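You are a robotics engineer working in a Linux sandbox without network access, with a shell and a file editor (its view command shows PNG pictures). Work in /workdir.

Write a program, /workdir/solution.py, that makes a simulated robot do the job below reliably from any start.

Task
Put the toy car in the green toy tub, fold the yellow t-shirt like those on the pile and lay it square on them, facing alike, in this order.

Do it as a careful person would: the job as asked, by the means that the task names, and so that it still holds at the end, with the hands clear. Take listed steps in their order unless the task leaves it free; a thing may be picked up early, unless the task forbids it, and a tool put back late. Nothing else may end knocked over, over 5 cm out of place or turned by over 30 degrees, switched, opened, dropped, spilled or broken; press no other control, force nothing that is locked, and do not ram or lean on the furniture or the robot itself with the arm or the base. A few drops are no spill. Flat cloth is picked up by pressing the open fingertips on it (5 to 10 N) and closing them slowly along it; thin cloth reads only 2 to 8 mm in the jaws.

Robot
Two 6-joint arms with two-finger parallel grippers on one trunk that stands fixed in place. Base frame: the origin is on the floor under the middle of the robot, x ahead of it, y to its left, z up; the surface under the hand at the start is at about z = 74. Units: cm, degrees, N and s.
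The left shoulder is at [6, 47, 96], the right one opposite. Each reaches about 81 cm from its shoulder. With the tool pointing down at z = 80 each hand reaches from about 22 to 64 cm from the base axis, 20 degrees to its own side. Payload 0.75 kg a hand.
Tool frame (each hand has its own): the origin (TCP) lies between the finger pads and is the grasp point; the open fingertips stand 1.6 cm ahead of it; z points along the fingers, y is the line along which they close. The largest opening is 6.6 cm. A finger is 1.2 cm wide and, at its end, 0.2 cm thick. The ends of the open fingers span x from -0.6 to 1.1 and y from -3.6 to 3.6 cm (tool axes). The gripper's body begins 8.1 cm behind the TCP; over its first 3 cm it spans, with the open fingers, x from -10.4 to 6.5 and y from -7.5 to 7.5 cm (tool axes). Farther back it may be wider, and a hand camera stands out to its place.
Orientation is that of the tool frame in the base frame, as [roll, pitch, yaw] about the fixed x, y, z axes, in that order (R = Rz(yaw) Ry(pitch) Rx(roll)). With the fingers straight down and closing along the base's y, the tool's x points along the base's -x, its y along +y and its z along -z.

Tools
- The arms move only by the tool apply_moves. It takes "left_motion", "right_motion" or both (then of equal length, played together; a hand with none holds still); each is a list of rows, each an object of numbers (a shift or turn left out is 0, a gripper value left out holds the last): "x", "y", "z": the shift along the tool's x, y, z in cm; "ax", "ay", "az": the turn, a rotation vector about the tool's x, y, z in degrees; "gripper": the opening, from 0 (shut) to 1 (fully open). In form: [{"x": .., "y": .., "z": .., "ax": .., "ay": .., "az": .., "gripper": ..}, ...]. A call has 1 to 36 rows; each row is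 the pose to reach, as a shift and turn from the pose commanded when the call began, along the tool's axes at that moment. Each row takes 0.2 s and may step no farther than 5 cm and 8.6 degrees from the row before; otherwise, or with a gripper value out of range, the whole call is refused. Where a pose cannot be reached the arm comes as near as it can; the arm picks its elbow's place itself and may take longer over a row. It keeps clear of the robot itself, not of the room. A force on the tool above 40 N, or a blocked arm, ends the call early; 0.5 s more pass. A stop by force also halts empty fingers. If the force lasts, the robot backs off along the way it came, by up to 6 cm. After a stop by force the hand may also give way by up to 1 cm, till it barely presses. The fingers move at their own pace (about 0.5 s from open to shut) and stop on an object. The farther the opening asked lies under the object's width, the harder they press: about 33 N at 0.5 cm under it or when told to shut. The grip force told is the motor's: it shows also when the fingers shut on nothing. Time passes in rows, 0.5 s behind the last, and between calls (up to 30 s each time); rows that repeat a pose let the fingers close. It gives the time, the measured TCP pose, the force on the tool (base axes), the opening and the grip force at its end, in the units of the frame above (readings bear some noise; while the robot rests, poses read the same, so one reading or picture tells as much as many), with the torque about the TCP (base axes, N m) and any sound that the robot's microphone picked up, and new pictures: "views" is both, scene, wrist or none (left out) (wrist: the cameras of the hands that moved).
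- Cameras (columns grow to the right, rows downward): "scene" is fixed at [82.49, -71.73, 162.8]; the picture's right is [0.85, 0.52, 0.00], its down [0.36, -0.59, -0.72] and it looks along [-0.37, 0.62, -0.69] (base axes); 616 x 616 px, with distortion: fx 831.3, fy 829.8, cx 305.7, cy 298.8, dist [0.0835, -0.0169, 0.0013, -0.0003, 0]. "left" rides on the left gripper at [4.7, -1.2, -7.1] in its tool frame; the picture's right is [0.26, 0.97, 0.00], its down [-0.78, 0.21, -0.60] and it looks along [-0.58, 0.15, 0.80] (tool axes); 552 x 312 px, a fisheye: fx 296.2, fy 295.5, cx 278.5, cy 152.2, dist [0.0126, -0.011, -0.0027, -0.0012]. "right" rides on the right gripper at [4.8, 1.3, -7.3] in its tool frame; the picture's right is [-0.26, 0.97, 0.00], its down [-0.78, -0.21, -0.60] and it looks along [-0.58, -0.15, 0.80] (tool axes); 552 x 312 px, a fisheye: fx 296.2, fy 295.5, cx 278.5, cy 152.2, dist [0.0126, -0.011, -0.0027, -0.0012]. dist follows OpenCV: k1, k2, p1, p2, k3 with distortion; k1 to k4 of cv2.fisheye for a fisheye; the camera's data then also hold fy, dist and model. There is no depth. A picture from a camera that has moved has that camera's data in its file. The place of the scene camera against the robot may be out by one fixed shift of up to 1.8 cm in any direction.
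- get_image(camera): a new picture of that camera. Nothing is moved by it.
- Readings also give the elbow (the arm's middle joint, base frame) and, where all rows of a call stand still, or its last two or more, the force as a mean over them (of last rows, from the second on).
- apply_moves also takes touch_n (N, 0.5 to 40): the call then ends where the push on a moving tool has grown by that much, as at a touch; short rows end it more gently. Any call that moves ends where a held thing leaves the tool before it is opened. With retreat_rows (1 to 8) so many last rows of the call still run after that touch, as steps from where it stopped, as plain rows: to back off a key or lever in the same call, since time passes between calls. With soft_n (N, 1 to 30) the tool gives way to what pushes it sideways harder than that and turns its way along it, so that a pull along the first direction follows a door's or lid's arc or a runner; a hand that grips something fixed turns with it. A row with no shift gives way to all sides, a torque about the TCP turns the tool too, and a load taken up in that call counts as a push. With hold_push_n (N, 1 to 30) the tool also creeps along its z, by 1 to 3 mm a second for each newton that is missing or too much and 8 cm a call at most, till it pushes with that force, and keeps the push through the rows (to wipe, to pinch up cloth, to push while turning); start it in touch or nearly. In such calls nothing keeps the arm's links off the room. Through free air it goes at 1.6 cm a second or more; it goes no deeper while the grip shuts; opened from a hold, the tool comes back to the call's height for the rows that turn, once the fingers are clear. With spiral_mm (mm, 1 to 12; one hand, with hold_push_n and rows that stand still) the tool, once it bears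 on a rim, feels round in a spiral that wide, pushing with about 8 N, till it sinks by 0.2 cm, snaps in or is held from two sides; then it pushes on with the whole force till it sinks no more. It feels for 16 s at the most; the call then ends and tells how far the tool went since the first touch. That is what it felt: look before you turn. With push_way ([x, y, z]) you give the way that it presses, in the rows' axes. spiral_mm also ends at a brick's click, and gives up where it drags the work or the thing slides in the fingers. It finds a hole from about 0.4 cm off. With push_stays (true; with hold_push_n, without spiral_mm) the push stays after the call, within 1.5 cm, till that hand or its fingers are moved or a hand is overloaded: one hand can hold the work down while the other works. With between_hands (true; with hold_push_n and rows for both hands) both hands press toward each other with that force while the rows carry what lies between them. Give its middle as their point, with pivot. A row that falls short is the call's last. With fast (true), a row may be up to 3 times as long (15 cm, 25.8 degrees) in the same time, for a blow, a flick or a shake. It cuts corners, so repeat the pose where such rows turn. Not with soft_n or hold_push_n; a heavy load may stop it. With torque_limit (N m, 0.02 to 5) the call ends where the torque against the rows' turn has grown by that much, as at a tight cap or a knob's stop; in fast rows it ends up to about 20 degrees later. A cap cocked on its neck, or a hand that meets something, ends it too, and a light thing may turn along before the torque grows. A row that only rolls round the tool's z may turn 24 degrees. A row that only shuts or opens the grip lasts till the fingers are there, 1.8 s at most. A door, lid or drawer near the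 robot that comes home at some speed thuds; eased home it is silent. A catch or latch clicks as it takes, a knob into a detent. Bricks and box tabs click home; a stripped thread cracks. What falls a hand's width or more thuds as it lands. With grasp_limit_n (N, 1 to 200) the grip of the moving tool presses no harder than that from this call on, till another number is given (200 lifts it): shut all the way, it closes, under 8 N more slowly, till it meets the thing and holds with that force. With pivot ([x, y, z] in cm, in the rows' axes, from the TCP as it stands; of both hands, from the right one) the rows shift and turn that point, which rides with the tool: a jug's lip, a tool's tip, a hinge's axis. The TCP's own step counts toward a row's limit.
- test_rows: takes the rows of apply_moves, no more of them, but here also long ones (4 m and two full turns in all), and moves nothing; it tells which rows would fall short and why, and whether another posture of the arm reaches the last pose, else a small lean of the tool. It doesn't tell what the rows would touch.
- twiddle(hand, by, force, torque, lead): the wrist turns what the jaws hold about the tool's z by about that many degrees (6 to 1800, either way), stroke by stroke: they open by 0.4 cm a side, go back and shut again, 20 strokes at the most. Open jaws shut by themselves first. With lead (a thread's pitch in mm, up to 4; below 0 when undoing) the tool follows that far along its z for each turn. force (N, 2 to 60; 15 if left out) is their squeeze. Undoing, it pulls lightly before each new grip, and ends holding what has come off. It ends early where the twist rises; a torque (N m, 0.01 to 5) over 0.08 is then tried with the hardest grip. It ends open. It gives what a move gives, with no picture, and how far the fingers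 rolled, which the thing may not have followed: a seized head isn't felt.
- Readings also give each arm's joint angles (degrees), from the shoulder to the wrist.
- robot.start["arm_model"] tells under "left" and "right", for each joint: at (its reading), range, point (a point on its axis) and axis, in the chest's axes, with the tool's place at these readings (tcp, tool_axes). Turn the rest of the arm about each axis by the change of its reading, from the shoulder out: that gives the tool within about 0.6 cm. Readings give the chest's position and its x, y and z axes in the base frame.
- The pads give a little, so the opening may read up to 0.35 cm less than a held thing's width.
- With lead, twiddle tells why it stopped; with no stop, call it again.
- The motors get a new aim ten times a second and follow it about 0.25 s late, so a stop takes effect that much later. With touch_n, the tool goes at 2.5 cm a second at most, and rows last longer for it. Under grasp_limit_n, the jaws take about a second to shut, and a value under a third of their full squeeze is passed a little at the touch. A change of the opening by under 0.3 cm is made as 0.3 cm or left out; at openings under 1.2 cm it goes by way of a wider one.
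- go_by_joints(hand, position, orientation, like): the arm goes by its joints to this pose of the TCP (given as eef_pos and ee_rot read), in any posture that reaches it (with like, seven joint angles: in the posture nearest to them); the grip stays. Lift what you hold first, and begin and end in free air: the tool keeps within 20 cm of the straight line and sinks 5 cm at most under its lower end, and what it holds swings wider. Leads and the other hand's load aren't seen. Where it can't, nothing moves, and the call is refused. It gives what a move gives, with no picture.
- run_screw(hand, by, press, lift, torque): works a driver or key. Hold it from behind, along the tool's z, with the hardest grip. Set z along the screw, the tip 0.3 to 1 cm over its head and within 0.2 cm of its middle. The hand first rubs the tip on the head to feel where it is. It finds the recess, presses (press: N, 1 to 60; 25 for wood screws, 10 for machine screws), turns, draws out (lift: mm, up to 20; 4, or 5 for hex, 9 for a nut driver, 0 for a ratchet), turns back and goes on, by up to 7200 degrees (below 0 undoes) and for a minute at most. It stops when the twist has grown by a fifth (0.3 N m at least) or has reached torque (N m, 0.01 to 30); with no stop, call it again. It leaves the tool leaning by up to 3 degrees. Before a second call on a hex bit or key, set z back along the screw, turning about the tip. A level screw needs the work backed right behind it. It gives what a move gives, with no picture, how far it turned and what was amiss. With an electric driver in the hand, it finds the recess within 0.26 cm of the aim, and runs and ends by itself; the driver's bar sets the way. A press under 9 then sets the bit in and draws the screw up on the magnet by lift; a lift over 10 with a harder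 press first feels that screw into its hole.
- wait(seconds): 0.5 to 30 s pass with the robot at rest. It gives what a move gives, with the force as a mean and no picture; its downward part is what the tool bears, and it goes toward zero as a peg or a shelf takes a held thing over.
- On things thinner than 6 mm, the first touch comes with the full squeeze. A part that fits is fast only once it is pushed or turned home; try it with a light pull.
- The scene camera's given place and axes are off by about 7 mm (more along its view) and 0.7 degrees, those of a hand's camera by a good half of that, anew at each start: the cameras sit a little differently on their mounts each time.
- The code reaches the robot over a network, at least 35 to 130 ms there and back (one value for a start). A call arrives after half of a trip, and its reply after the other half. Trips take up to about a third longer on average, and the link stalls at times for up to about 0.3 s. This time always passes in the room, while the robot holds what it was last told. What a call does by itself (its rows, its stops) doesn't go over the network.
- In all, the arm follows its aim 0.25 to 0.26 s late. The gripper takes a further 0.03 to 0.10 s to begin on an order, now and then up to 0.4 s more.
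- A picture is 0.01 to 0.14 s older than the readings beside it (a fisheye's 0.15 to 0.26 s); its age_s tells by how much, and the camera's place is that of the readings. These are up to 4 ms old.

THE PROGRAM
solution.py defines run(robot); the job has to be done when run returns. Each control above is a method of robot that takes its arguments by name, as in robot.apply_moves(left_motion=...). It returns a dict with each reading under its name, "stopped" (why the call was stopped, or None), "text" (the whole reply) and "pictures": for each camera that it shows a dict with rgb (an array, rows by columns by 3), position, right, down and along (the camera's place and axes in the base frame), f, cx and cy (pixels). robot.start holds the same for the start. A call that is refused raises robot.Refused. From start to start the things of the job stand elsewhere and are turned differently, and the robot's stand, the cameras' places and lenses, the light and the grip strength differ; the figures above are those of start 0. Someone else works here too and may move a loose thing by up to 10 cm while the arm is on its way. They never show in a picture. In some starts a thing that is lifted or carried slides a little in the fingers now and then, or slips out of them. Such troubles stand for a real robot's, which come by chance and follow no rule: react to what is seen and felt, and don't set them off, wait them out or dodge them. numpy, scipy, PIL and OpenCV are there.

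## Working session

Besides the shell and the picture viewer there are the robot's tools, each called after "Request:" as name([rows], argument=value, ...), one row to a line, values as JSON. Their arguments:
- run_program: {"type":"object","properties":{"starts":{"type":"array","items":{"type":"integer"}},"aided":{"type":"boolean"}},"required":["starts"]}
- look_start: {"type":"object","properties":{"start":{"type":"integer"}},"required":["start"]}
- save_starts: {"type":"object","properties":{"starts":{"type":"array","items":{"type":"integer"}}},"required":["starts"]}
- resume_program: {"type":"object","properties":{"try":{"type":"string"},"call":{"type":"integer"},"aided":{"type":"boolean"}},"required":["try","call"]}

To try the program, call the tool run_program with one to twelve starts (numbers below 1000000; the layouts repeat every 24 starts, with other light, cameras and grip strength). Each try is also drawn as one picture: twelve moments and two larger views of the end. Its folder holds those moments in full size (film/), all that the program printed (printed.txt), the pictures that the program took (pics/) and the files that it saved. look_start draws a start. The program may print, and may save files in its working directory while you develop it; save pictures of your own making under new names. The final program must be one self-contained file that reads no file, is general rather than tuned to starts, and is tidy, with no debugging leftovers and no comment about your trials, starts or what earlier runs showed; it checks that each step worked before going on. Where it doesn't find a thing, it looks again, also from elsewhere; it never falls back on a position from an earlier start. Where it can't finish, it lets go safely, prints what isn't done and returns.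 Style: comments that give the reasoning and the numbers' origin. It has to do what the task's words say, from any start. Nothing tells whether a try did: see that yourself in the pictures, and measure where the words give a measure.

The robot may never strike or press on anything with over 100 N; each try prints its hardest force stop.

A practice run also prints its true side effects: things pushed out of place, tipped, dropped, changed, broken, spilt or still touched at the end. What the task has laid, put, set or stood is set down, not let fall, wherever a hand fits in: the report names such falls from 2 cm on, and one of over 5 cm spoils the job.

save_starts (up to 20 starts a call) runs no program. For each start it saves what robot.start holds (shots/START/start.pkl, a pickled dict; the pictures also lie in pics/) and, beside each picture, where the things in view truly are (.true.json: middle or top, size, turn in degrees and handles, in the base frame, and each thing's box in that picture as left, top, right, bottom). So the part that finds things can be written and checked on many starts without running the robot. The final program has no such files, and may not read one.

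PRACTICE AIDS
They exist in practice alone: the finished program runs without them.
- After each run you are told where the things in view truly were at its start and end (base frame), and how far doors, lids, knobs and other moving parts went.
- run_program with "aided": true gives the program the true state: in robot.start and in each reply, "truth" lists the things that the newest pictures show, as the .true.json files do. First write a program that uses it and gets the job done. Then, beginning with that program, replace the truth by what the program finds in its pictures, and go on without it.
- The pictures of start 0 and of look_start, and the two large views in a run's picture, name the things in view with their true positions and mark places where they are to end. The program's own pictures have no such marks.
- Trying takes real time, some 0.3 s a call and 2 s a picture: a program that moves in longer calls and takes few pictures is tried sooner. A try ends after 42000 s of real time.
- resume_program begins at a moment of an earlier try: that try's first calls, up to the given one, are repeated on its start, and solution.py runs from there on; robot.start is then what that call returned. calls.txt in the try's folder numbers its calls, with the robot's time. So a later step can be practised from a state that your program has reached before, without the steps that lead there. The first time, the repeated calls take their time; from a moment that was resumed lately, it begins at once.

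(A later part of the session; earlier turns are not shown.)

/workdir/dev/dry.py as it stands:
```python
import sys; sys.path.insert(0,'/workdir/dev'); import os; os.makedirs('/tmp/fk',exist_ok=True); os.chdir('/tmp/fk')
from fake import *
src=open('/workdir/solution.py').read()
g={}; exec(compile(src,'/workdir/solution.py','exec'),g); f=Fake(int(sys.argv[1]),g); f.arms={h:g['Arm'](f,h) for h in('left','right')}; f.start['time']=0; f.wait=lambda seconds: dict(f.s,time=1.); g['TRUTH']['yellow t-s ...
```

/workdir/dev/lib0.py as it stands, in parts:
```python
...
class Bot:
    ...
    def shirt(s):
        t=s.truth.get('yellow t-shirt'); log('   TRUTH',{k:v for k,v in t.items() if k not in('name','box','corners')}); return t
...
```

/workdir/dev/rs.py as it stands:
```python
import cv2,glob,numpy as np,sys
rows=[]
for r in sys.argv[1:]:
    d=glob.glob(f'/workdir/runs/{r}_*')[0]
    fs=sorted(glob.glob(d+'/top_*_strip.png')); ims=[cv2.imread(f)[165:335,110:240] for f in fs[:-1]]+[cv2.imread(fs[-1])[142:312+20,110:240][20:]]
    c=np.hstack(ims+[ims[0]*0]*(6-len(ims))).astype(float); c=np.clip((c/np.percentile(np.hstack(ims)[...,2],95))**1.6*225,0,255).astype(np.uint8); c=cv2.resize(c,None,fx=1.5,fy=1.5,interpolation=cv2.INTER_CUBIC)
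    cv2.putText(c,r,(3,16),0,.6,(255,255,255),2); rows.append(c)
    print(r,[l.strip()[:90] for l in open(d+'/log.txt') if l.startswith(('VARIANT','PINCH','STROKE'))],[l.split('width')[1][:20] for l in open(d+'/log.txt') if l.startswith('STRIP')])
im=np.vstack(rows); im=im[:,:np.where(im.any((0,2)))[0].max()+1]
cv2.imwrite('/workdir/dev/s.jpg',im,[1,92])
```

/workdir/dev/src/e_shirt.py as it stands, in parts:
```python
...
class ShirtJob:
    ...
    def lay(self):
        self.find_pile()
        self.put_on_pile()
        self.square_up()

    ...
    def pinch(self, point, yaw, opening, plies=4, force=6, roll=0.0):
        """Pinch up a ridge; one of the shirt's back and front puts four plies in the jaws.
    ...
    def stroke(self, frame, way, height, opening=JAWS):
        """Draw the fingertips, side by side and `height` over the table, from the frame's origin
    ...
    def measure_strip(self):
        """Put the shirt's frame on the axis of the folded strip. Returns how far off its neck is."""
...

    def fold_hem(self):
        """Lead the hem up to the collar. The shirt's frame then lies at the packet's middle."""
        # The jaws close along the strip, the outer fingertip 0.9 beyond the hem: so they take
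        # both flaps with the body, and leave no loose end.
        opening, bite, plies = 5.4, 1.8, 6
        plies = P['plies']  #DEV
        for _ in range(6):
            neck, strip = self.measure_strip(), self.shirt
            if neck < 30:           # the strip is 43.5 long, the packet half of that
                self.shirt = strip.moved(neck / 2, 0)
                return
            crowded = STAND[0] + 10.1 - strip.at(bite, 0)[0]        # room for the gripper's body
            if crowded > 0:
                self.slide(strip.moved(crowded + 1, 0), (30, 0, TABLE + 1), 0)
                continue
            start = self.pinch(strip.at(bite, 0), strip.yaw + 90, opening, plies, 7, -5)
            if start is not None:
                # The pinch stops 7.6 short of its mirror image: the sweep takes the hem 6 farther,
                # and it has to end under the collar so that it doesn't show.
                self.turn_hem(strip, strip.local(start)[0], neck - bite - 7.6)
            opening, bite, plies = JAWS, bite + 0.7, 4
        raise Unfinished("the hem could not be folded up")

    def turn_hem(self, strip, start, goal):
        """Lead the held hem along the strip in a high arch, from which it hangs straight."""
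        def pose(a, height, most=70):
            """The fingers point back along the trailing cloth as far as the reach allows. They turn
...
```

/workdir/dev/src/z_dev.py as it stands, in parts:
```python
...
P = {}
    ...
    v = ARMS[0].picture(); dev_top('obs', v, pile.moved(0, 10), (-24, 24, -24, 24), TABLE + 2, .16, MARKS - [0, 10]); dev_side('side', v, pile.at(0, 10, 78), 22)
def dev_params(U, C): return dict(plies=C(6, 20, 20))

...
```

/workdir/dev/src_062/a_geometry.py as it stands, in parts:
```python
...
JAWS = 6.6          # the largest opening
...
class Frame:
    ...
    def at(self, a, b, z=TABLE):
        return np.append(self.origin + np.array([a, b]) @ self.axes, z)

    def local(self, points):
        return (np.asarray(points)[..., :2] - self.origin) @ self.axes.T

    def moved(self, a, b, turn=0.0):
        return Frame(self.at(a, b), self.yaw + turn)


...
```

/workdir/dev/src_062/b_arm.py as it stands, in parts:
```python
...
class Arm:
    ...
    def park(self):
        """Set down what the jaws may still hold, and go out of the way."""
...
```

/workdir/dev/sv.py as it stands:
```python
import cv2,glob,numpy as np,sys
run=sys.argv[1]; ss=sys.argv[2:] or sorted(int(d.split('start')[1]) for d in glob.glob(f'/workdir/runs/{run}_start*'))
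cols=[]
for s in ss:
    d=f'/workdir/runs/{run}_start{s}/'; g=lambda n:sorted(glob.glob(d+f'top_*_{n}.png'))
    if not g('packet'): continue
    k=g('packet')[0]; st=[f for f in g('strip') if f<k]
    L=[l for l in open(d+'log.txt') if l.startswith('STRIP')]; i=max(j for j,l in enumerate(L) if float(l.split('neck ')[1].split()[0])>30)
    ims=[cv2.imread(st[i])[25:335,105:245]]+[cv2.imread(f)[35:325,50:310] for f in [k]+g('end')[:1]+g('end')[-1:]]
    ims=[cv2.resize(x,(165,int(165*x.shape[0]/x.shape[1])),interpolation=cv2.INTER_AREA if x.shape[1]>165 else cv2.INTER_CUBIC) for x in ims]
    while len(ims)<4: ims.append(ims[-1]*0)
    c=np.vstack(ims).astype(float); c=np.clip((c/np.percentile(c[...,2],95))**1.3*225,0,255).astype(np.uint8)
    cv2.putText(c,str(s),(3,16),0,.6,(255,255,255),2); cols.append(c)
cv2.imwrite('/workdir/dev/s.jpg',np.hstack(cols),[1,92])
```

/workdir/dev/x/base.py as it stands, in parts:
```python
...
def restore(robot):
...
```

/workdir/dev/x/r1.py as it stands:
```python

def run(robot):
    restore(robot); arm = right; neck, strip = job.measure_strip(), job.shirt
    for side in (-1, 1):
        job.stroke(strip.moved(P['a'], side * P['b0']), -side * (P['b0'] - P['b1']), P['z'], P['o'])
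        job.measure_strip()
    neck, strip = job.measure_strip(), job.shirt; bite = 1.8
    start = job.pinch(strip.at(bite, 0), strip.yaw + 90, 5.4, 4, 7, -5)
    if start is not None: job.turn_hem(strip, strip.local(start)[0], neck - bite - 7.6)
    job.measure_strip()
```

```bash
cd /workdir && python3 dev/rs.py 068 069; python3 dev/xr.py 067 271 145 r1 "dict(a=3.0,b0=6.0,b1=0.5,z=1.6,o=3.0)" | tail -3; grep -n -B6 -A6 "PINCH 0.36" runs/067_start271/log.txt | cut -c1-140
```

```text
068 ["VARIANT {'a': 3.5, 'b0': 6.5, 'b1': 0, 'z': 1.6, 'o': 3.0}", 'STROKE -10.56 6.5 1.3 1.71', 'STROKE -12.0 -6.5 1.3 1.72', 'PINCH 0.65 4.2'] [' [14.5, 15.8, 16.2, ', ' [13.4, 14.3, 14.9, ', ' [13.5, 14.1, 15.0, ', ' [13.5, 14.0, 14.9, ', ' [17.0, 17.4, 17.8, ']
069 ["VARIANT {'a': 3.0, 'b0': 5.5, 'b1': 1.0, 'z': 1.6, 'o': 3.0}", 'STROKE -11.15 4.5 1.3 1.75', 'STROKE -12.36 -4.5 1.3 1.68', 'PINCH 0.63 2.9'] [' [14.5, 15.7, 16.2, ', ' [13.7, 14.9, 15.7, ', ' [13.6, 14.9, 15.8, ', ' [13.7, 14.8, 15.7, ', ' [17.2, 17.5, 17.8, ']
dry 56
[56.92, -56.38, 4.59] [32.5, -32.06, 0.06] None
180-  TRUTH local neck [42.6   0.21] own [[1.8, 0.8], [1.4, 5.3], [35.5, -1.7], [36.4, 3.7]]
181-139 set_on<pinch r 267.0 [ 34.5 -32.4  78.3] err [0.2 0.4 0.5] F [2.4, 1.4, 3.3] op 5.4 0.1  
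182-140 set_on<pinch r 268.2 [ 34.5 -32.5  74.6] err [0.3 0.5 0.3] F [0.8, -0.1, 3.9] op 5.4 0.1  
183-141 set_on<pinch r 271.0 [ 34.3 -33.   74.6] err [ 0.3  0.7 -0.3] F [-1.2, -0.9, 22.5] op 5.43 1.3  
184-142 pinch<fold_hem r 273.8 [ 34.3 -33.   73.5] err [0.4 0.8 0.9] F [-1.7, 1.2, 11.9] op 0.39 33.0  
185-143 lift<pinch r 275.0 [ 34.2 -32.9  75.8] err [-0.1  0.4 -0.2] F [4.9, 3.7, -4.9] op 0.36 33.0  
186:PINCH 0.36 33.0
187-144 let_go<lift r 276.4 [ 34.2 -32.9  75.8] err [-0.3  0.4 -0.2] F [2.3, 2.6, -6.1] op 3.98 0.1  
188-145 let_go<lift r 278.0 [ 33.7 -32.6  83.8] err [-0.5 -0.  -0.4] F [-0.5, -1.0, -5.1] op 3.98 0.1  
189-146 look<look_at r 281.6 [ 35.9 -26.5 111.2] err [-0.3 -0.3 -0.1] F [-9.8, -4.5, -7.7] op 6.58 0.1  
190-STRIP [ 31.35 -32.11] -0.13 neck 41.11 width [13.7, 14.8, 15.8, 16.6, 16.8, 16.9, 16.8, 17.4, 17.8, 17.9]
191-  TRUTH yellow t-shirt {'centre': [53.3, -31.6, 74.9], 'corners': [[30.6, -26.6, 75.1], [30.3, -38.6, 74.6], [72.5, -40.2, 74.3], [72.2,
192-  TRUTH local neck [41.55  0.21] own [[1.1, 0.6], [0.3, 5.4], [34.3, -1.9], [35.3, 3.5]]
```

View /workdir/dev/s.jpg

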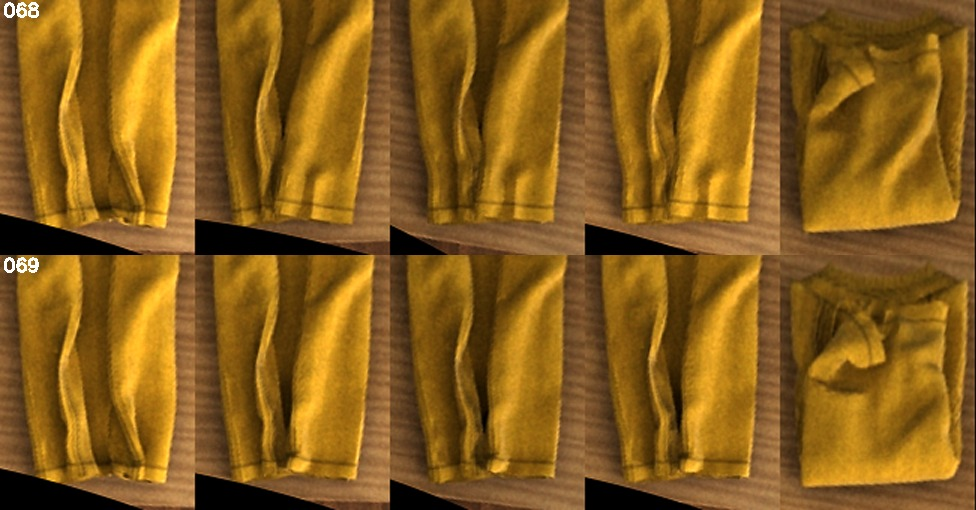

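Request:
resume_program(try="067_start271", call=145, aided=true)

```text
start 271: the program ran to its end; ended at 341 s after 30 calls; force stops 0; side effects: none; picture: runs/070_start271/film.png
truly, at the start (base frame, cm): toy car middle [36.6, 20.1, 76.2], turned 141.0 degrees; toy tub top [49.7, 20.3, 74.4], turned -97.0 degrees; yellow t-shirt middle [58.1, -18.9, 74.2], its own corners (two of the hem, then the upper outer ends) [[37.2, -38.3, 74.2], [33.1, -5.2, 74.2], [66.4, 7.6, 74.3], [72.6, -42.5, 74.3]], the middle of its top edge [78.2, -16.4, 74.2], 100% lying open; green toy tub middle [49.7, 20.3, 76.2], turned -97.0 degrees
truly, at the end (base frame, cm): toy car middle [49.7, 19.9, 76.4], turned 90.0 degrees; toy tub top [49.8, 19.3, 74.4], turned -94.0 degrees; yellow t-shirt middle [58.4, -31.9, 75.5], its own corners (two of the hem, then the upper outer ends) [[67.1, -30.1, 75.4], [62.3, -28.8, 76.4], [63.6, -34.2, 75.4], [64.0, -28.5, 75.4]], the middle of its top edge [70.6, -31.0, 74.2], 27% lying open; green toy tub middle [49.8, 19.3, 76.2], turned -94.0 degrees
```

```bash
cd /workdir && python3 dev/rs.py 070
```

```text
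070 ["VARIANT {'a': 3.0, 'b0': 6.0, 'b1': 0.5, 'z': 1.6, 'o': 3.0}", 'STROKE -21.19 5.5 1.3 1.81', 'STROKE -20.19 -5.5 1.3 1.87', 'PINCH 0.48 21.5'] [' [13.7, 14.8, 15.7, ', ' [13.3, 14.6, 15.5, ', ' [13.4, 14.7, 15.4, ', ' [13.3, 14.5, 15.5, ', ' [16.7, 16.7, 17.5, ']
```

View /workdir/dev/s.jpg

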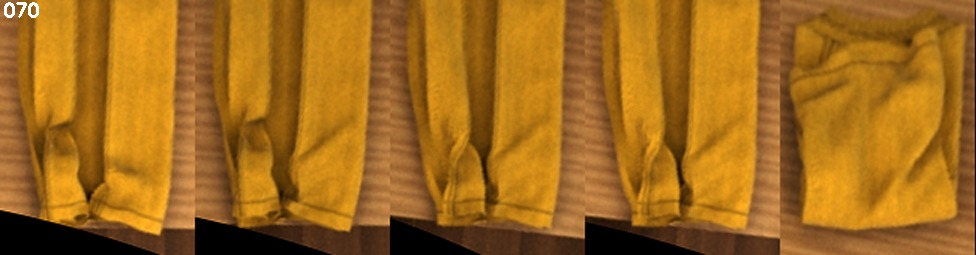

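```bash
cd /workdir && python3 - <<'E'
p='dev/src/e_shirt.py'; s=open(p).read()
s=s.replace('''    def fold_hem(self):
        """Lead the hem up to the collar. The shirt's frame then lies at the packet's middle."""
        # The jaws close along the strip, the outer fingertip 0.9 beyond the hem: so they take
        # both flaps with the body, and leave no loose end.
        opening, bite, plies = 5.4, 1.8, 6
        plies = P['plies']  #DEV
        for _ in range(6):
''','''    def close_flaps(self):
        """Brush both flaps inward at the hem, from just inside their creases to the middle. At 1.6
        over the table the fingertips lay down what stands up, and hardly shift the strip."""
        self.measure_strip()
        for side in (-1, 1):
            self.stroke(self.shirt.moved(3.5, side * 6.5), -side * 6.5, 1.6, 3.0)

    def fold_hem(self):
        """Lead the hem up to the collar. The shirt's frame then lies at the packet's middle."""
        # The jaws close along the strip, the outer fingertip 0.9 beyond the hem: so they take
        # both flaps with the body, and leave no loose end. Fewer than six plies in them mean
        # that the flaps gape, and would fall open on the way.
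        opening, bite, plies = 5.4, 1.8, 6
        for _ in range(7):
''')
s=s.replace('''                self.turn_hem(strip, strip.local(start)[0], neck - bite - 7.6)
            opening, bite, plies = JAWS, bite + 0.7, 4
''','''                self.turn_hem(strip, strip.local(start)[0], neck - bite - 7.6)
            if start is None and plies == 6:
                self.close_flaps()
            else:                   # should the hem be missed or slip out, take more of it
                opening, bite = JAWS, bite + 0.7
            plies = 4
''')
open(p,'w').write(s)
p='dev/src/z_dev.py'; s=open(p).read()
s=s.replace("return dict(plies=C(6, 20, 20))","return {}")
open(p,'w').write(s)
open('dev/x/r2.py','w').write('''
def run(robot):
    restore(robot)
    try:
        job.close_flaps(); neck, strip = job.measure_strip(), job.shirt; bite = 1.8
        start = job.pinch(strip.at(bite, 0), strip.yaw + 90, 5.4, 4, 7, -5)
        if start is not None: job.turn_hem(strip, strip.local(start)[0], neck - bite - 7.6)
        job.fold_hem(); job.lay()
    except Unfinished as e: print('NOT DONE', e)
    right.park()
''')
E
cat dev/x/base.py; python3 dev/xr.py 067 271 145 r2 "dict()" | tail -3
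```

```text
# ---------------------------------------------------------------- experiment harness (dev only)
import base64, os
class Proxy:
    def __init__(s, robot, first): s._r, s.start = robot, first
    def __getattr__(s, k): return getattr(s._r, k)
def restore(robot):
    global left, right, scene, job
    take(robot.start); st = pickle.loads(base64.b64decode(STATE)); px = Proxy(robot, st['first'])
    left, right, scene = Arm(px, 'left'), Arm(px, 'right'), SceneCamera(px)
    r = robot.wait(seconds=.5)
    for arm in (left, right): arm.reply = r; arm.aim = arm.reading(); arm.fault = np.array(st['fault'][arm.side], float); arm.grip = min(1, r[arm.side + '_opening'] / 6.5)
    job = ShirtJob(right, scene, Frame(st['shirt'][:2], st['shirt'][2]), []); job.pile = Frame(st['pile'][:2], st['pile'][2]); right.obstacles[PILE] = job.pile
    CAMS.append(scene); ARMS.append(left); RIGHT.append(right); P.update(dev_params(lambda a, b: (a + b) / 2, lambda *v: v[0])); P.update(V); log('VARIANT', V)
    log('RESUME', robot.start.get('time'), r['time']); return r['time'] - .5
def snap(name, point, radius=17, cams=('scene', 'left')):
    for cam in cams:
        v = {'scene': scene, 'left': left, 'right': right}[cam].picture(); pos, ax = v.camera()
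        f = unit(point - pos); rt = unit(np.cross(f, UP)); dn = np.cross(f, rt); u, w = np.meshgrid(*[np.linspace(-radius, radius, 300)] * 2)
        cv2.imwrite('top_%03d_%s.png' % (len(LOG), name), cv2.remap(v.rgb, v.pixels(point + u[..., None] * rt + w[..., None] * dn), None, cv2.INTER_CUBIC)[..., ::-1])
def observer(point, where):
    f = unit(point - where); sight = unit(-left.lens); off = np.degrees(np.arctan2(-sight[0], sight[2]))
    left.travel((np.array(where, float), tool(azimuth(f), np.degrees(np.arccos(-f[2])) - off)), opening=JAWS)
def top(name, frame, z, box=(-6, 30, -18, 18), marks=()):
    v = right.look(frame.at((box[0] + box[1]) / 2, 0, z), frame.yaw, 40 if box[1] < 40 else 50, 5 if box[1] < 40 else 12); dev_top(name, v, frame, box, z, .12, marks)
    t = TRUTH.get('yellow t-shirt'); log('TOP', name, 'top_z', t['top_z'], 'centre', frame.local(t['centre']), t['centre'][2], 'neck', frame.local(t['neck']), t['neck'][2], 'own', np.c_[frame.local(t['own_corners']), np.array(t['own_corners'])[:, 2]].round(1).tolist(), 'corners', frame.local(t['corners']).round(1).tolist()); return v
The shirt is folded to 21.8 x 18.4 cm and lies within 0.4 cm of the pile's edges.
dry 221
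[56.92, -56.38, 4.59] [32.5, -32.06, 0.06] None
```

Request:
resume_program(try="067_start271", call=145, aided=true)

```text
start 271: the program ran to its end; ended at 419 s after 84 calls; force stops 1, the hardest at 52 N; side effects: none; picture: runs/071_start271/film.png
truly, at the start (base frame, cm): toy car middle [36.6, 20.1, 76.2], turned 141.0 degrees; toy tub top [49.7, 20.3, 74.4], turned -97.0 degrees; yellow t-shirt middle [58.1, -18.9, 74.2], its own corners (two of the hem, then the upper outer ends) [[37.2, -38.3, 74.2], [33.1, -5.2, 74.2], [66.4, 7.6, 74.3], [72.6, -42.5, 74.3]], the middle of its top edge [78.2, -16.4, 74.2], 100% lying open; green toy tub middle [49.7, 20.3, 76.2], turned -97.0 degrees
truly, at the end (base frame, cm): toy car middle [49.7, 19.9, 76.4], turned 90.0 degrees; toy tub top [49.8, 19.3, 74.4], turned -94.0 degrees; yellow t-shirt middle [57.0, -56.6, 79.7], its own corners (two of the hem, then the upper outer ends) [[65.0, -54.7, 79.3], [64.8, -57.2, 79.3], [61.2, -52.7, 79.3], [63.4, -58.1, 80.5]], the middle of its top edge [66.8, -55.6, 78.4], 25% lying open; green toy tub middle [49.8, 19.3, 76.2], turned -94.0 degrees; folded blue t-shirt middle [58.3, -56.0, 77.1], turned -85.0 degrees; folded red t-shirt middle [59.5, -55.3, 75.0], turned -88.0 degrees
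The shirt is folded to 21.8 x 18.5 cm and lies within 1.0 cm of the pile's edges.
```

```bash
cd /workdir && python3 dev/sv.py 071; grep -n -i "force\|PINCH" runs/071_start271/log.txt | cut -c1-220; grep -n -i "force\b" runs/067_start271/log.txt | cut -c1-220
```

```text
23:15 set_on<pinch r 309.1 [ 32.8 -33.6  78.3] err [0.8 0.4 0.5] F [1.3, 1.0, 3.0] op 5.38 0.1  
24:16 set_on<pinch r 310.3 [ 32.9 -33.8  74.6] err [0.9 0.4 0.5] F [1.8, -0.5, 3.6] op 5.38 0.0  
25:17 set_on<pinch r 312.9 [ 32.1 -34.2  74.6] err [ 1.1  0.6 -0.5] F [-1.1, 0.6, 8.5] op 5.38 0.0  
26:18 pinch<run r 314.2 [ 32.1 -34.2  73.3] err [1.  0.8 1.1] F [3.9, 1.6, 3.0] op 0.87 9.0 stopped in row 2 (right hand): the force on the tool passed its limit at 52 N (t 
27:19 pinch<run r 315.6 [ 33.1 -33.5  74.5] err [0. 0. 0.] F [2.8, -1.1, 2.6] op 0.62 17.6  
28:20 lift<pinch r 317.1 [ 33.  -33.4  76. ] err [-0.5 -0.1 -0.4] F [5.4, 2.3, -6.7] op 0.53 33.0  
29:PINCH 0.53 33.0
96:PINCH 0.62 12.9
196:151 pinch<fold_hem r 290.8 [ 34.  -33.1  73.2] err [-0.8  0.8  1.1] F [3.0, 0.4, 1.9] op 0.5 17.9 stopped in row 4 (right hand): the force on the tool passed its limit at 52 N (t 
```

View /workdir/dev/s.jpg

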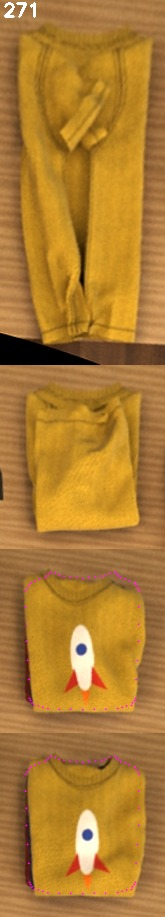

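```bash
cd /workdir && cat dev/src/b_arm.py; grep -n "STAND" dev/src/*.py
```

```text
# ---------------------------------------------------------------- arms

class Arm:
    """One arm. Poses are (fingertip point, tool axes) as they truly are in the room.

    The readings come from the motors and are some degrees off. `fault` holds the offsets of
    the six joints, the hand camera's shift and turn on its mount, and a shift of the whole
    arm; `calibrate` finds them, and every pose is converted with them.
    """

    # How large these faults are expected to be. The wrist's are the "2 to 6 degrees" of the
    # robot's description; the others keep the fingertips within its "some millimetres".
    spread = np.array([0.7, 0.7, 1.0, 2.5, 3.0, 3.0] + [0.3] * 3 + [0.4] * 3 + [0.35, 0.35, 0.7])

    def __init__(self, robot, side):
        self.robot, self.side, self.reply = robot, side, robot.start
        model = robot.start["arm_model"][side]
        joints = np.array(model["point"], float)
        self.shoulder = joints[1] + robot.start["chest position"]
        self.upper = np.linalg.norm(joints[3] - joints[1])
        self.fore = np.linalg.norm(joints[5] - joints[3])
        self.hand = np.linalg.norm(model["tcp"] - joints[5]) + TIP
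        self.fault = np.zeros(15)
        self.aim = self.reading()       # rows count from the commanded pose, so keep track of it
        self.grip = 1.0
        self.obstacles = {}             # the frames of things to keep clear of, by their kind
        tip, axes = self.aim
        self.lens = axes.T @ (robot.start["pictures"][side]["position"] - tip)
        # The joints' offsets leave the fingertips about right in the middle of the work space.
        middle = np.array([45.0, self.shoulder[1] / 2, 85.0])
        _, hinges, pivots = self.posture(middle, tool(0))
        self.neutral = np.cross(hinges, middle - pivots).T

    # -- kinematics

    def posture(self, tip, axes):
        """(span to the wrist, forearm roll, wrist pitch, hand roll), joint axes, points on them."""
        wrist = tip - self.hand * axes[:, 2]
        out = wrist - self.shoulder
        span = np.linalg.norm(out)
        level = unit(out * [1, 1, 0])
        across = np.cross(UP, level)
        cosine = (self.upper ** 2 + span ** 2 - self.fore ** 2) / (2 * self.upper * span)
        rise = np.arcsin(out[2] / span) + np.arccos(np.clip(cosine, -1, 1))
        elbow = self.shoulder + self.upper * (np.cos(rise) * level + np.sin(rise) * UP)
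        fore, fingers = unit(wrist - elbow), axes[:, 2]
        hinge = unit(np.cross(fore, fingers) + 1e-9 * across)
        angles = np.degrees([np.arctan2(np.cross(across, hinge) @ fore, across @ hinge),
                             np.arccos(np.clip(fore @ fingers, -1, 1)),
                             np.arctan2(np.cross(hinge, axes[:, 1]) @ fingers, hinge @ axes[:, 1])])
        return ((span, *angles), np.array([UP, across, across, fore, hinge, fingers]),
                np.array([self.shoulder, self.shoulder, elbow, wrist, wrist, wrist]))

    def gain(self, pose, camera=None):
        """The matrix from `fault` to the shift and turn of the fingertips, or of the camera."""
        _, hinges, pivots = self.posture(*pose)
        point = pose[0] if camera is None else camera
        gain = np.zeros((6, 15))
        gain[:3, :6] = np.radians(np.cross(hinges, point - pivots).T - self.neutral)
        gain[3:, :6] = np.radians(hinges.T)
        gain[:3, 12:] = np.eye(3)
        if camera is not None:
            gain[:3, 6:9], gain[3:, 9:12] = pose[1], np.radians(pose[1])
        return gain

    def convert(self, pose, sign):
        """From a pose as read to the true one (sign 1), or back (sign -1)."""
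        error = sign * self.gain(pose) @ self.fault
        return pose[0] + error[:3], turned(error[3:]) @ pose[1]

    def reaches(self, tip, axes, span=58.0):
        """Whether the pose is well inside the joints' ranges. The arm is 60.6 long to the
        wrist; near that stretch it sags, and its reckoned force nears the 40 N stop."""
        (length, fore_roll, pitch, hand_roll), _, _ = self.posture(*self.convert((tip, axes), -1))
        hand = tip + HAND @ axes.T
        on_stand = np.any((hand[:, 0] < STAND[0]) & (hand[:, 2] < STAND[1]))
        return (14 < length < span and 12 < pitch < 118 and abs(fore_roll) < 140 and abs(hand_roll) < 165
                and not on_stand and (tip + BODY @ axes.T)[:, 2].min() > TABLE + 0.2)

    def bumps(self, tip, axes):
        """Whether the gripper's body comes within 4 cm of an obstacle's sides and 1 cm of its top."""
        body = tip + BODY @ axes.T
        return any(np.any(np.all(np.abs(frame.local(body)) < [kind.length / 2 + 4, kind.width / 2 + 4], axis=1)
                          & (body[:, 2] < kind.height + 1.5))
                   for kind, frame in self.obstacles.items())

    def tilted(self, tip, axes, span=58.0):
        """The least lean from or toward the shoulder that brings the pose in reach, and that pose."""
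        across = heading(azimuth(tip - self.shoulder) - 90)
        for lean in sorted(range(-44, 90, 2), key=abs):
            if self.reaches(tip, spin(across, lean) @ axes, span):
                return abs(lean), (tip, spin(across, lean) @ axes)
        return np.inf, None

    def stance(self, tip, yaw, roll=0.0, lean=0.0, most=46):
        """The pose at `tip`, tilted no more than the reach asks. The hand gives up its roll
        rather than tilt by more than `most` degrees, or bump into something."""
        options = []
        for share in np.linspace(1, 0, 11 if roll else 2):
            cost, pose = self.tilted(tip, tool(yaw, lean, roll * share), 58.5 - 0.5 * share)
            options.append((cost + 100 * bool(pose and self.bumps(*pose)), pose))
            if options[-1][0] <= most:
                break
        pose = min(options, key=lambda option: option[0])[1]
        if pose is None:
            raise Unfinished("the %s hand doesn't reach %s" % (self.side, np.round(tip)))
        return pose

    def level_stance(self, tip, yaw, roll=0.0):
        """As `stance`, with both fingertips at one height; if need be the jaws give up some of
        their yaw for it. Beyond 45 degrees of lean the gripper's body would near the table."""
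        radial = wrap(azimuth(tip - self.shoulder) - yaw, 180)
        for share in np.linspace(0, 1, 5):
            for lean in sorted(range(-44, 45, 2), key=abs):
                axes = tool(yaw + share * radial, lean, roll)
                if self.reaches(tip, axes, 58 + share):
                    return tip, axes
        raise Unfinished("the %s hand doesn't reach %s" % (self.side, np.round(tip)))

    # -- readings

    def reading(self):
        axes = Rotation.from_euler("xyz", self.reply[self.side + "_ee_rot"], degrees=True).as_matrix()
        return np.array(self.reply[self.side + "_eef_pos"], float) + TIP * axes[:, 2], axes

    def pose(self):
        return self.convert(self.reading(), 1)

    def goal(self):
        return self.convert(self.aim, 1)

    def opening(self):
        return self.reply[self.side + "_opening"]

    def squeeze(self):
        return self.reply[self.side + "_grasp_force"]

    # -- moves

    def send(self, poses, **options):
        """One call through poses given as read. Returns whether it ran to its end."""
        tip, axes = self.aim
        rows = []
        for point, turn in poses:
            shift = axes.T @ (point - tip) - TIP * (axes.T @ turn[:, 2] - UP)
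            rotvec = np.degrees(Rotation.from_matrix(axes.T @ turn).as_rotvec())
            values = [*shift, *rotvec, self.grip]
            rows.append(dict(zip(("x", "y", "z", "ax", "ay", "az", "gripper"), map(float, values))))
        self.reply = self.robot.apply_moves(**{self.side + "_motion": rows}, **options)
        dev_call(self, poses[-1], options)  #DEV
        self.aim = poses[-1]
        if self.reply["stopped"] or "out of reach" in self.reply["text"]:
            self.aim = self.reading()
            return False
        if "hold_push_n" in options:    # the aim has crept to about 0.8 under the hand
            self.aim = np.append(self.aim[0][:2], self.reading()[0][2] - 0.8), self.aim[1]
        return True

    def move(self, *poses, opening=None, step=4.0, turn=7.0, rest=0, **options):
        """Go through the poses on straight lines, by `step` cm and `turn` degrees a row at most."""
        if opening is not None:
            self.grip = min(1.0, opening / JAWS)
        rows, (tip, axes) = [], self.aim
        for pose in poses:
            to_tip, to_axes = self.convert(pose, -1)
            rotvec = Rotation.from_matrix(axes.T @ to_axes).as_rotvec()
            count = int(np.ceil(max(np.linalg.norm(to_tip - tip) / step,
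                                    np.degrees(np.linalg.norm(rotvec)) / turn, 1e-6)))
            rows += [(tip + (to_tip - tip) * k, axes @ turned(rotvec * k))
                     for k in np.arange(1, count + 1) / count]
            tip, axes = to_tip, to_axes
        rows += [(tip, axes)] * rest
        return all(self.send(rows[i:i + 36], **options) for i in range(0, len(rows), 36))

    def stay(self, rows, opening=None, **options):
        return self.move(opening=opening, rest=rows, **options)

    def pushing(self, force):
        """The options for a push straight down."""
        return dict(hold_push_n=force, push_way=[float(v) for v in self.aim[1].T @ -UP])

    def shortfall(self, tip):
        """What friction and sag have left between the fingertips and `tip`."""
        return tip - self.pose()[0]

    def travel(self, pose, opening=None):
        """Go to a pose through free air: first up, then over, then down."""
        clear = TABLE + 10.0            # over the tub, the pile and the robot's own stand
        for _ in range(3):              # friction alone can set off a force stop
            start, way = self.goal(), []
            if np.linalg.norm((pose[0] - start[0])[:2]) > 3 or np.trace(pose[1].T @ start[1]) < 2.5:
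                first, last = (self.raised(end, max(clear, end[0][2])) for end in (start, pose))
                way = [first] * int(start[0][2] < clear - 1) + [self.midway(first, last), last]
            if self.move(*way, pose, opening=opening, rest=1):
                return
        raise Unfinished("the %s arm is blocked: %s" % (self.side, self.reply["stopped"]))

    def midway(self, first, last):
        """The pose between two, with the hand's roll halfway: its joint can't pass 180 degrees."""
        tip, fingers = (first[0] + last[0]) / 2, unit(first[1][:, 2] + last[1][:, 2])
        axes = Rotation.align_vectors([fingers, first[1][:, 1]], [UP, [0, 1, 0]], [1e4, 1])[0].as_matrix()
        rolls = [self.posture(*pose)[0][3] for pose in (first, last, (tip, axes))]
        return tip, axes @ spin(UP, (rolls[0] + rolls[1]) / 2 - rolls[2])

    def raised(self, pose, height):
        """The pose lifted to `height`, and drawn toward the shoulder if that keeps it in reach."""
        tip = np.append(pose[0][:2], height)
        inward = unit((self.shoulder - tip) * [1, 1, 0])
        back = next((d for d in range(10) if self.reaches(tip + d * inward, pose[1], 58.5)), 0)
        return tip + back * inward, pose[1]

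    # -- looking

    def viewpoint(self, target, yaw, distance, slant=0.0):
        """The pose that shows `target` between the open fingertips, from about `distance` away and
        `slant` degrees off the vertical, or as near to that as the arm reaches. None if there is none."""
        sight = unit(-self.lens)
        offset = np.degrees(np.arctan2(-sight[0], sight[2]))
        wishes = sorted((nearer + 0.4 * abs(more) + 0.1 * abs(swing), nearer, more, swing)
                        for nearer in np.arange(0, distance / 3, 2)
                        for more in range(-20, 45, 4) for swing in (0, -25, 25))
        for _, nearer, more, swing in wishes:
            axes = tool(yaw + swing, slant + more - offset)
            tip = target - axes @ sight * (distance - nearer - np.linalg.norm(self.lens))
            if tip[0] > min(STAND[0] + 4, target[0] - 1) and self.reaches(tip, axes, 57.0):
                return tip, axes
        return None

    def look(self, target, yaw, distance, slant=0.0):
        """A picture from that viewpoint."""
        pose = self.viewpoint(target, yaw, distance, slant)
        if pose is None:
            raise Unfinished("the %s hand can't look at %s" % (self.side, np.round(target)))
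        self.travel(pose, opening=JAWS)
        # A push leaves the commanded height uncertain; here it is seen free of load.
        self.aim = self.aim[0] + 0.5 * UP * (self.reading()[0] - self.aim[0]), self.aim[1]
        return self.picture()

    def picture(self):
        reply = self.robot.get_image(camera=self.side)
        dev_picture(self, reply)  #DEV
        return self.view(reply)

    def view(self, reply):
        picture = reply["pictures"][self.side]
        return View(picture, self, self.gain(self.reading(), np.array(picture["position"])))

    def park(self):
        """Set down what the jaws may still hold, and go out of the way."""
        if self.grip == 0:
            tip, axes = self.goal()
            self.move((np.append(tip[:2], TABLE + 1.5), axes), step=0.5, touch_n=12)
            self.stay(3, opening=self.opening() + 2)
        self.travel(self.stance(np.array([32.0, 0.8 * self.shoulder[1], TABLE + 24]), 0), opening=JAWS)


class SceneCamera:
    """The fixed camera; `fault` is its shift (up to 1.8 + 0.7 cm) and turn (0.7 degrees)."""

    spread = np.array([1.3] * 3 + [0.6] * 3)

    def __init__(self, robot):
        self.robot, self.fault = robot, np.zeros(6)

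    def picture(self):
        reply = self.robot.get_image(camera="scene")
        dev_picture(None, reply)  #DEV
        return self.view(reply)

    def view(self, reply):
        return View(reply["pictures"]["scene"], self, np.diag([1.0] * 3 + [np.radians(1)] * 3))

dev/src/a_geometry.py:21:STAND = 18.2, 87.0  # the robot keeps its hands out of the space behind this x and under this z
dev/src/b_arm.py:77:        on_stand = np.any((hand[:, 0] < STAND[0]) & (hand[:, 2] < STAND[1]))
dev/src/b_arm.py:226:            if tip[0] > min(STAND[0] + 4, target[0] - 1) and self.reaches(tip, axes, 57.0):
dev/src/e_shirt.py:361:            crowded = STAND[0] + 10.1 - strip.at(bite, 0)[0]        # room for the gripper's body
```

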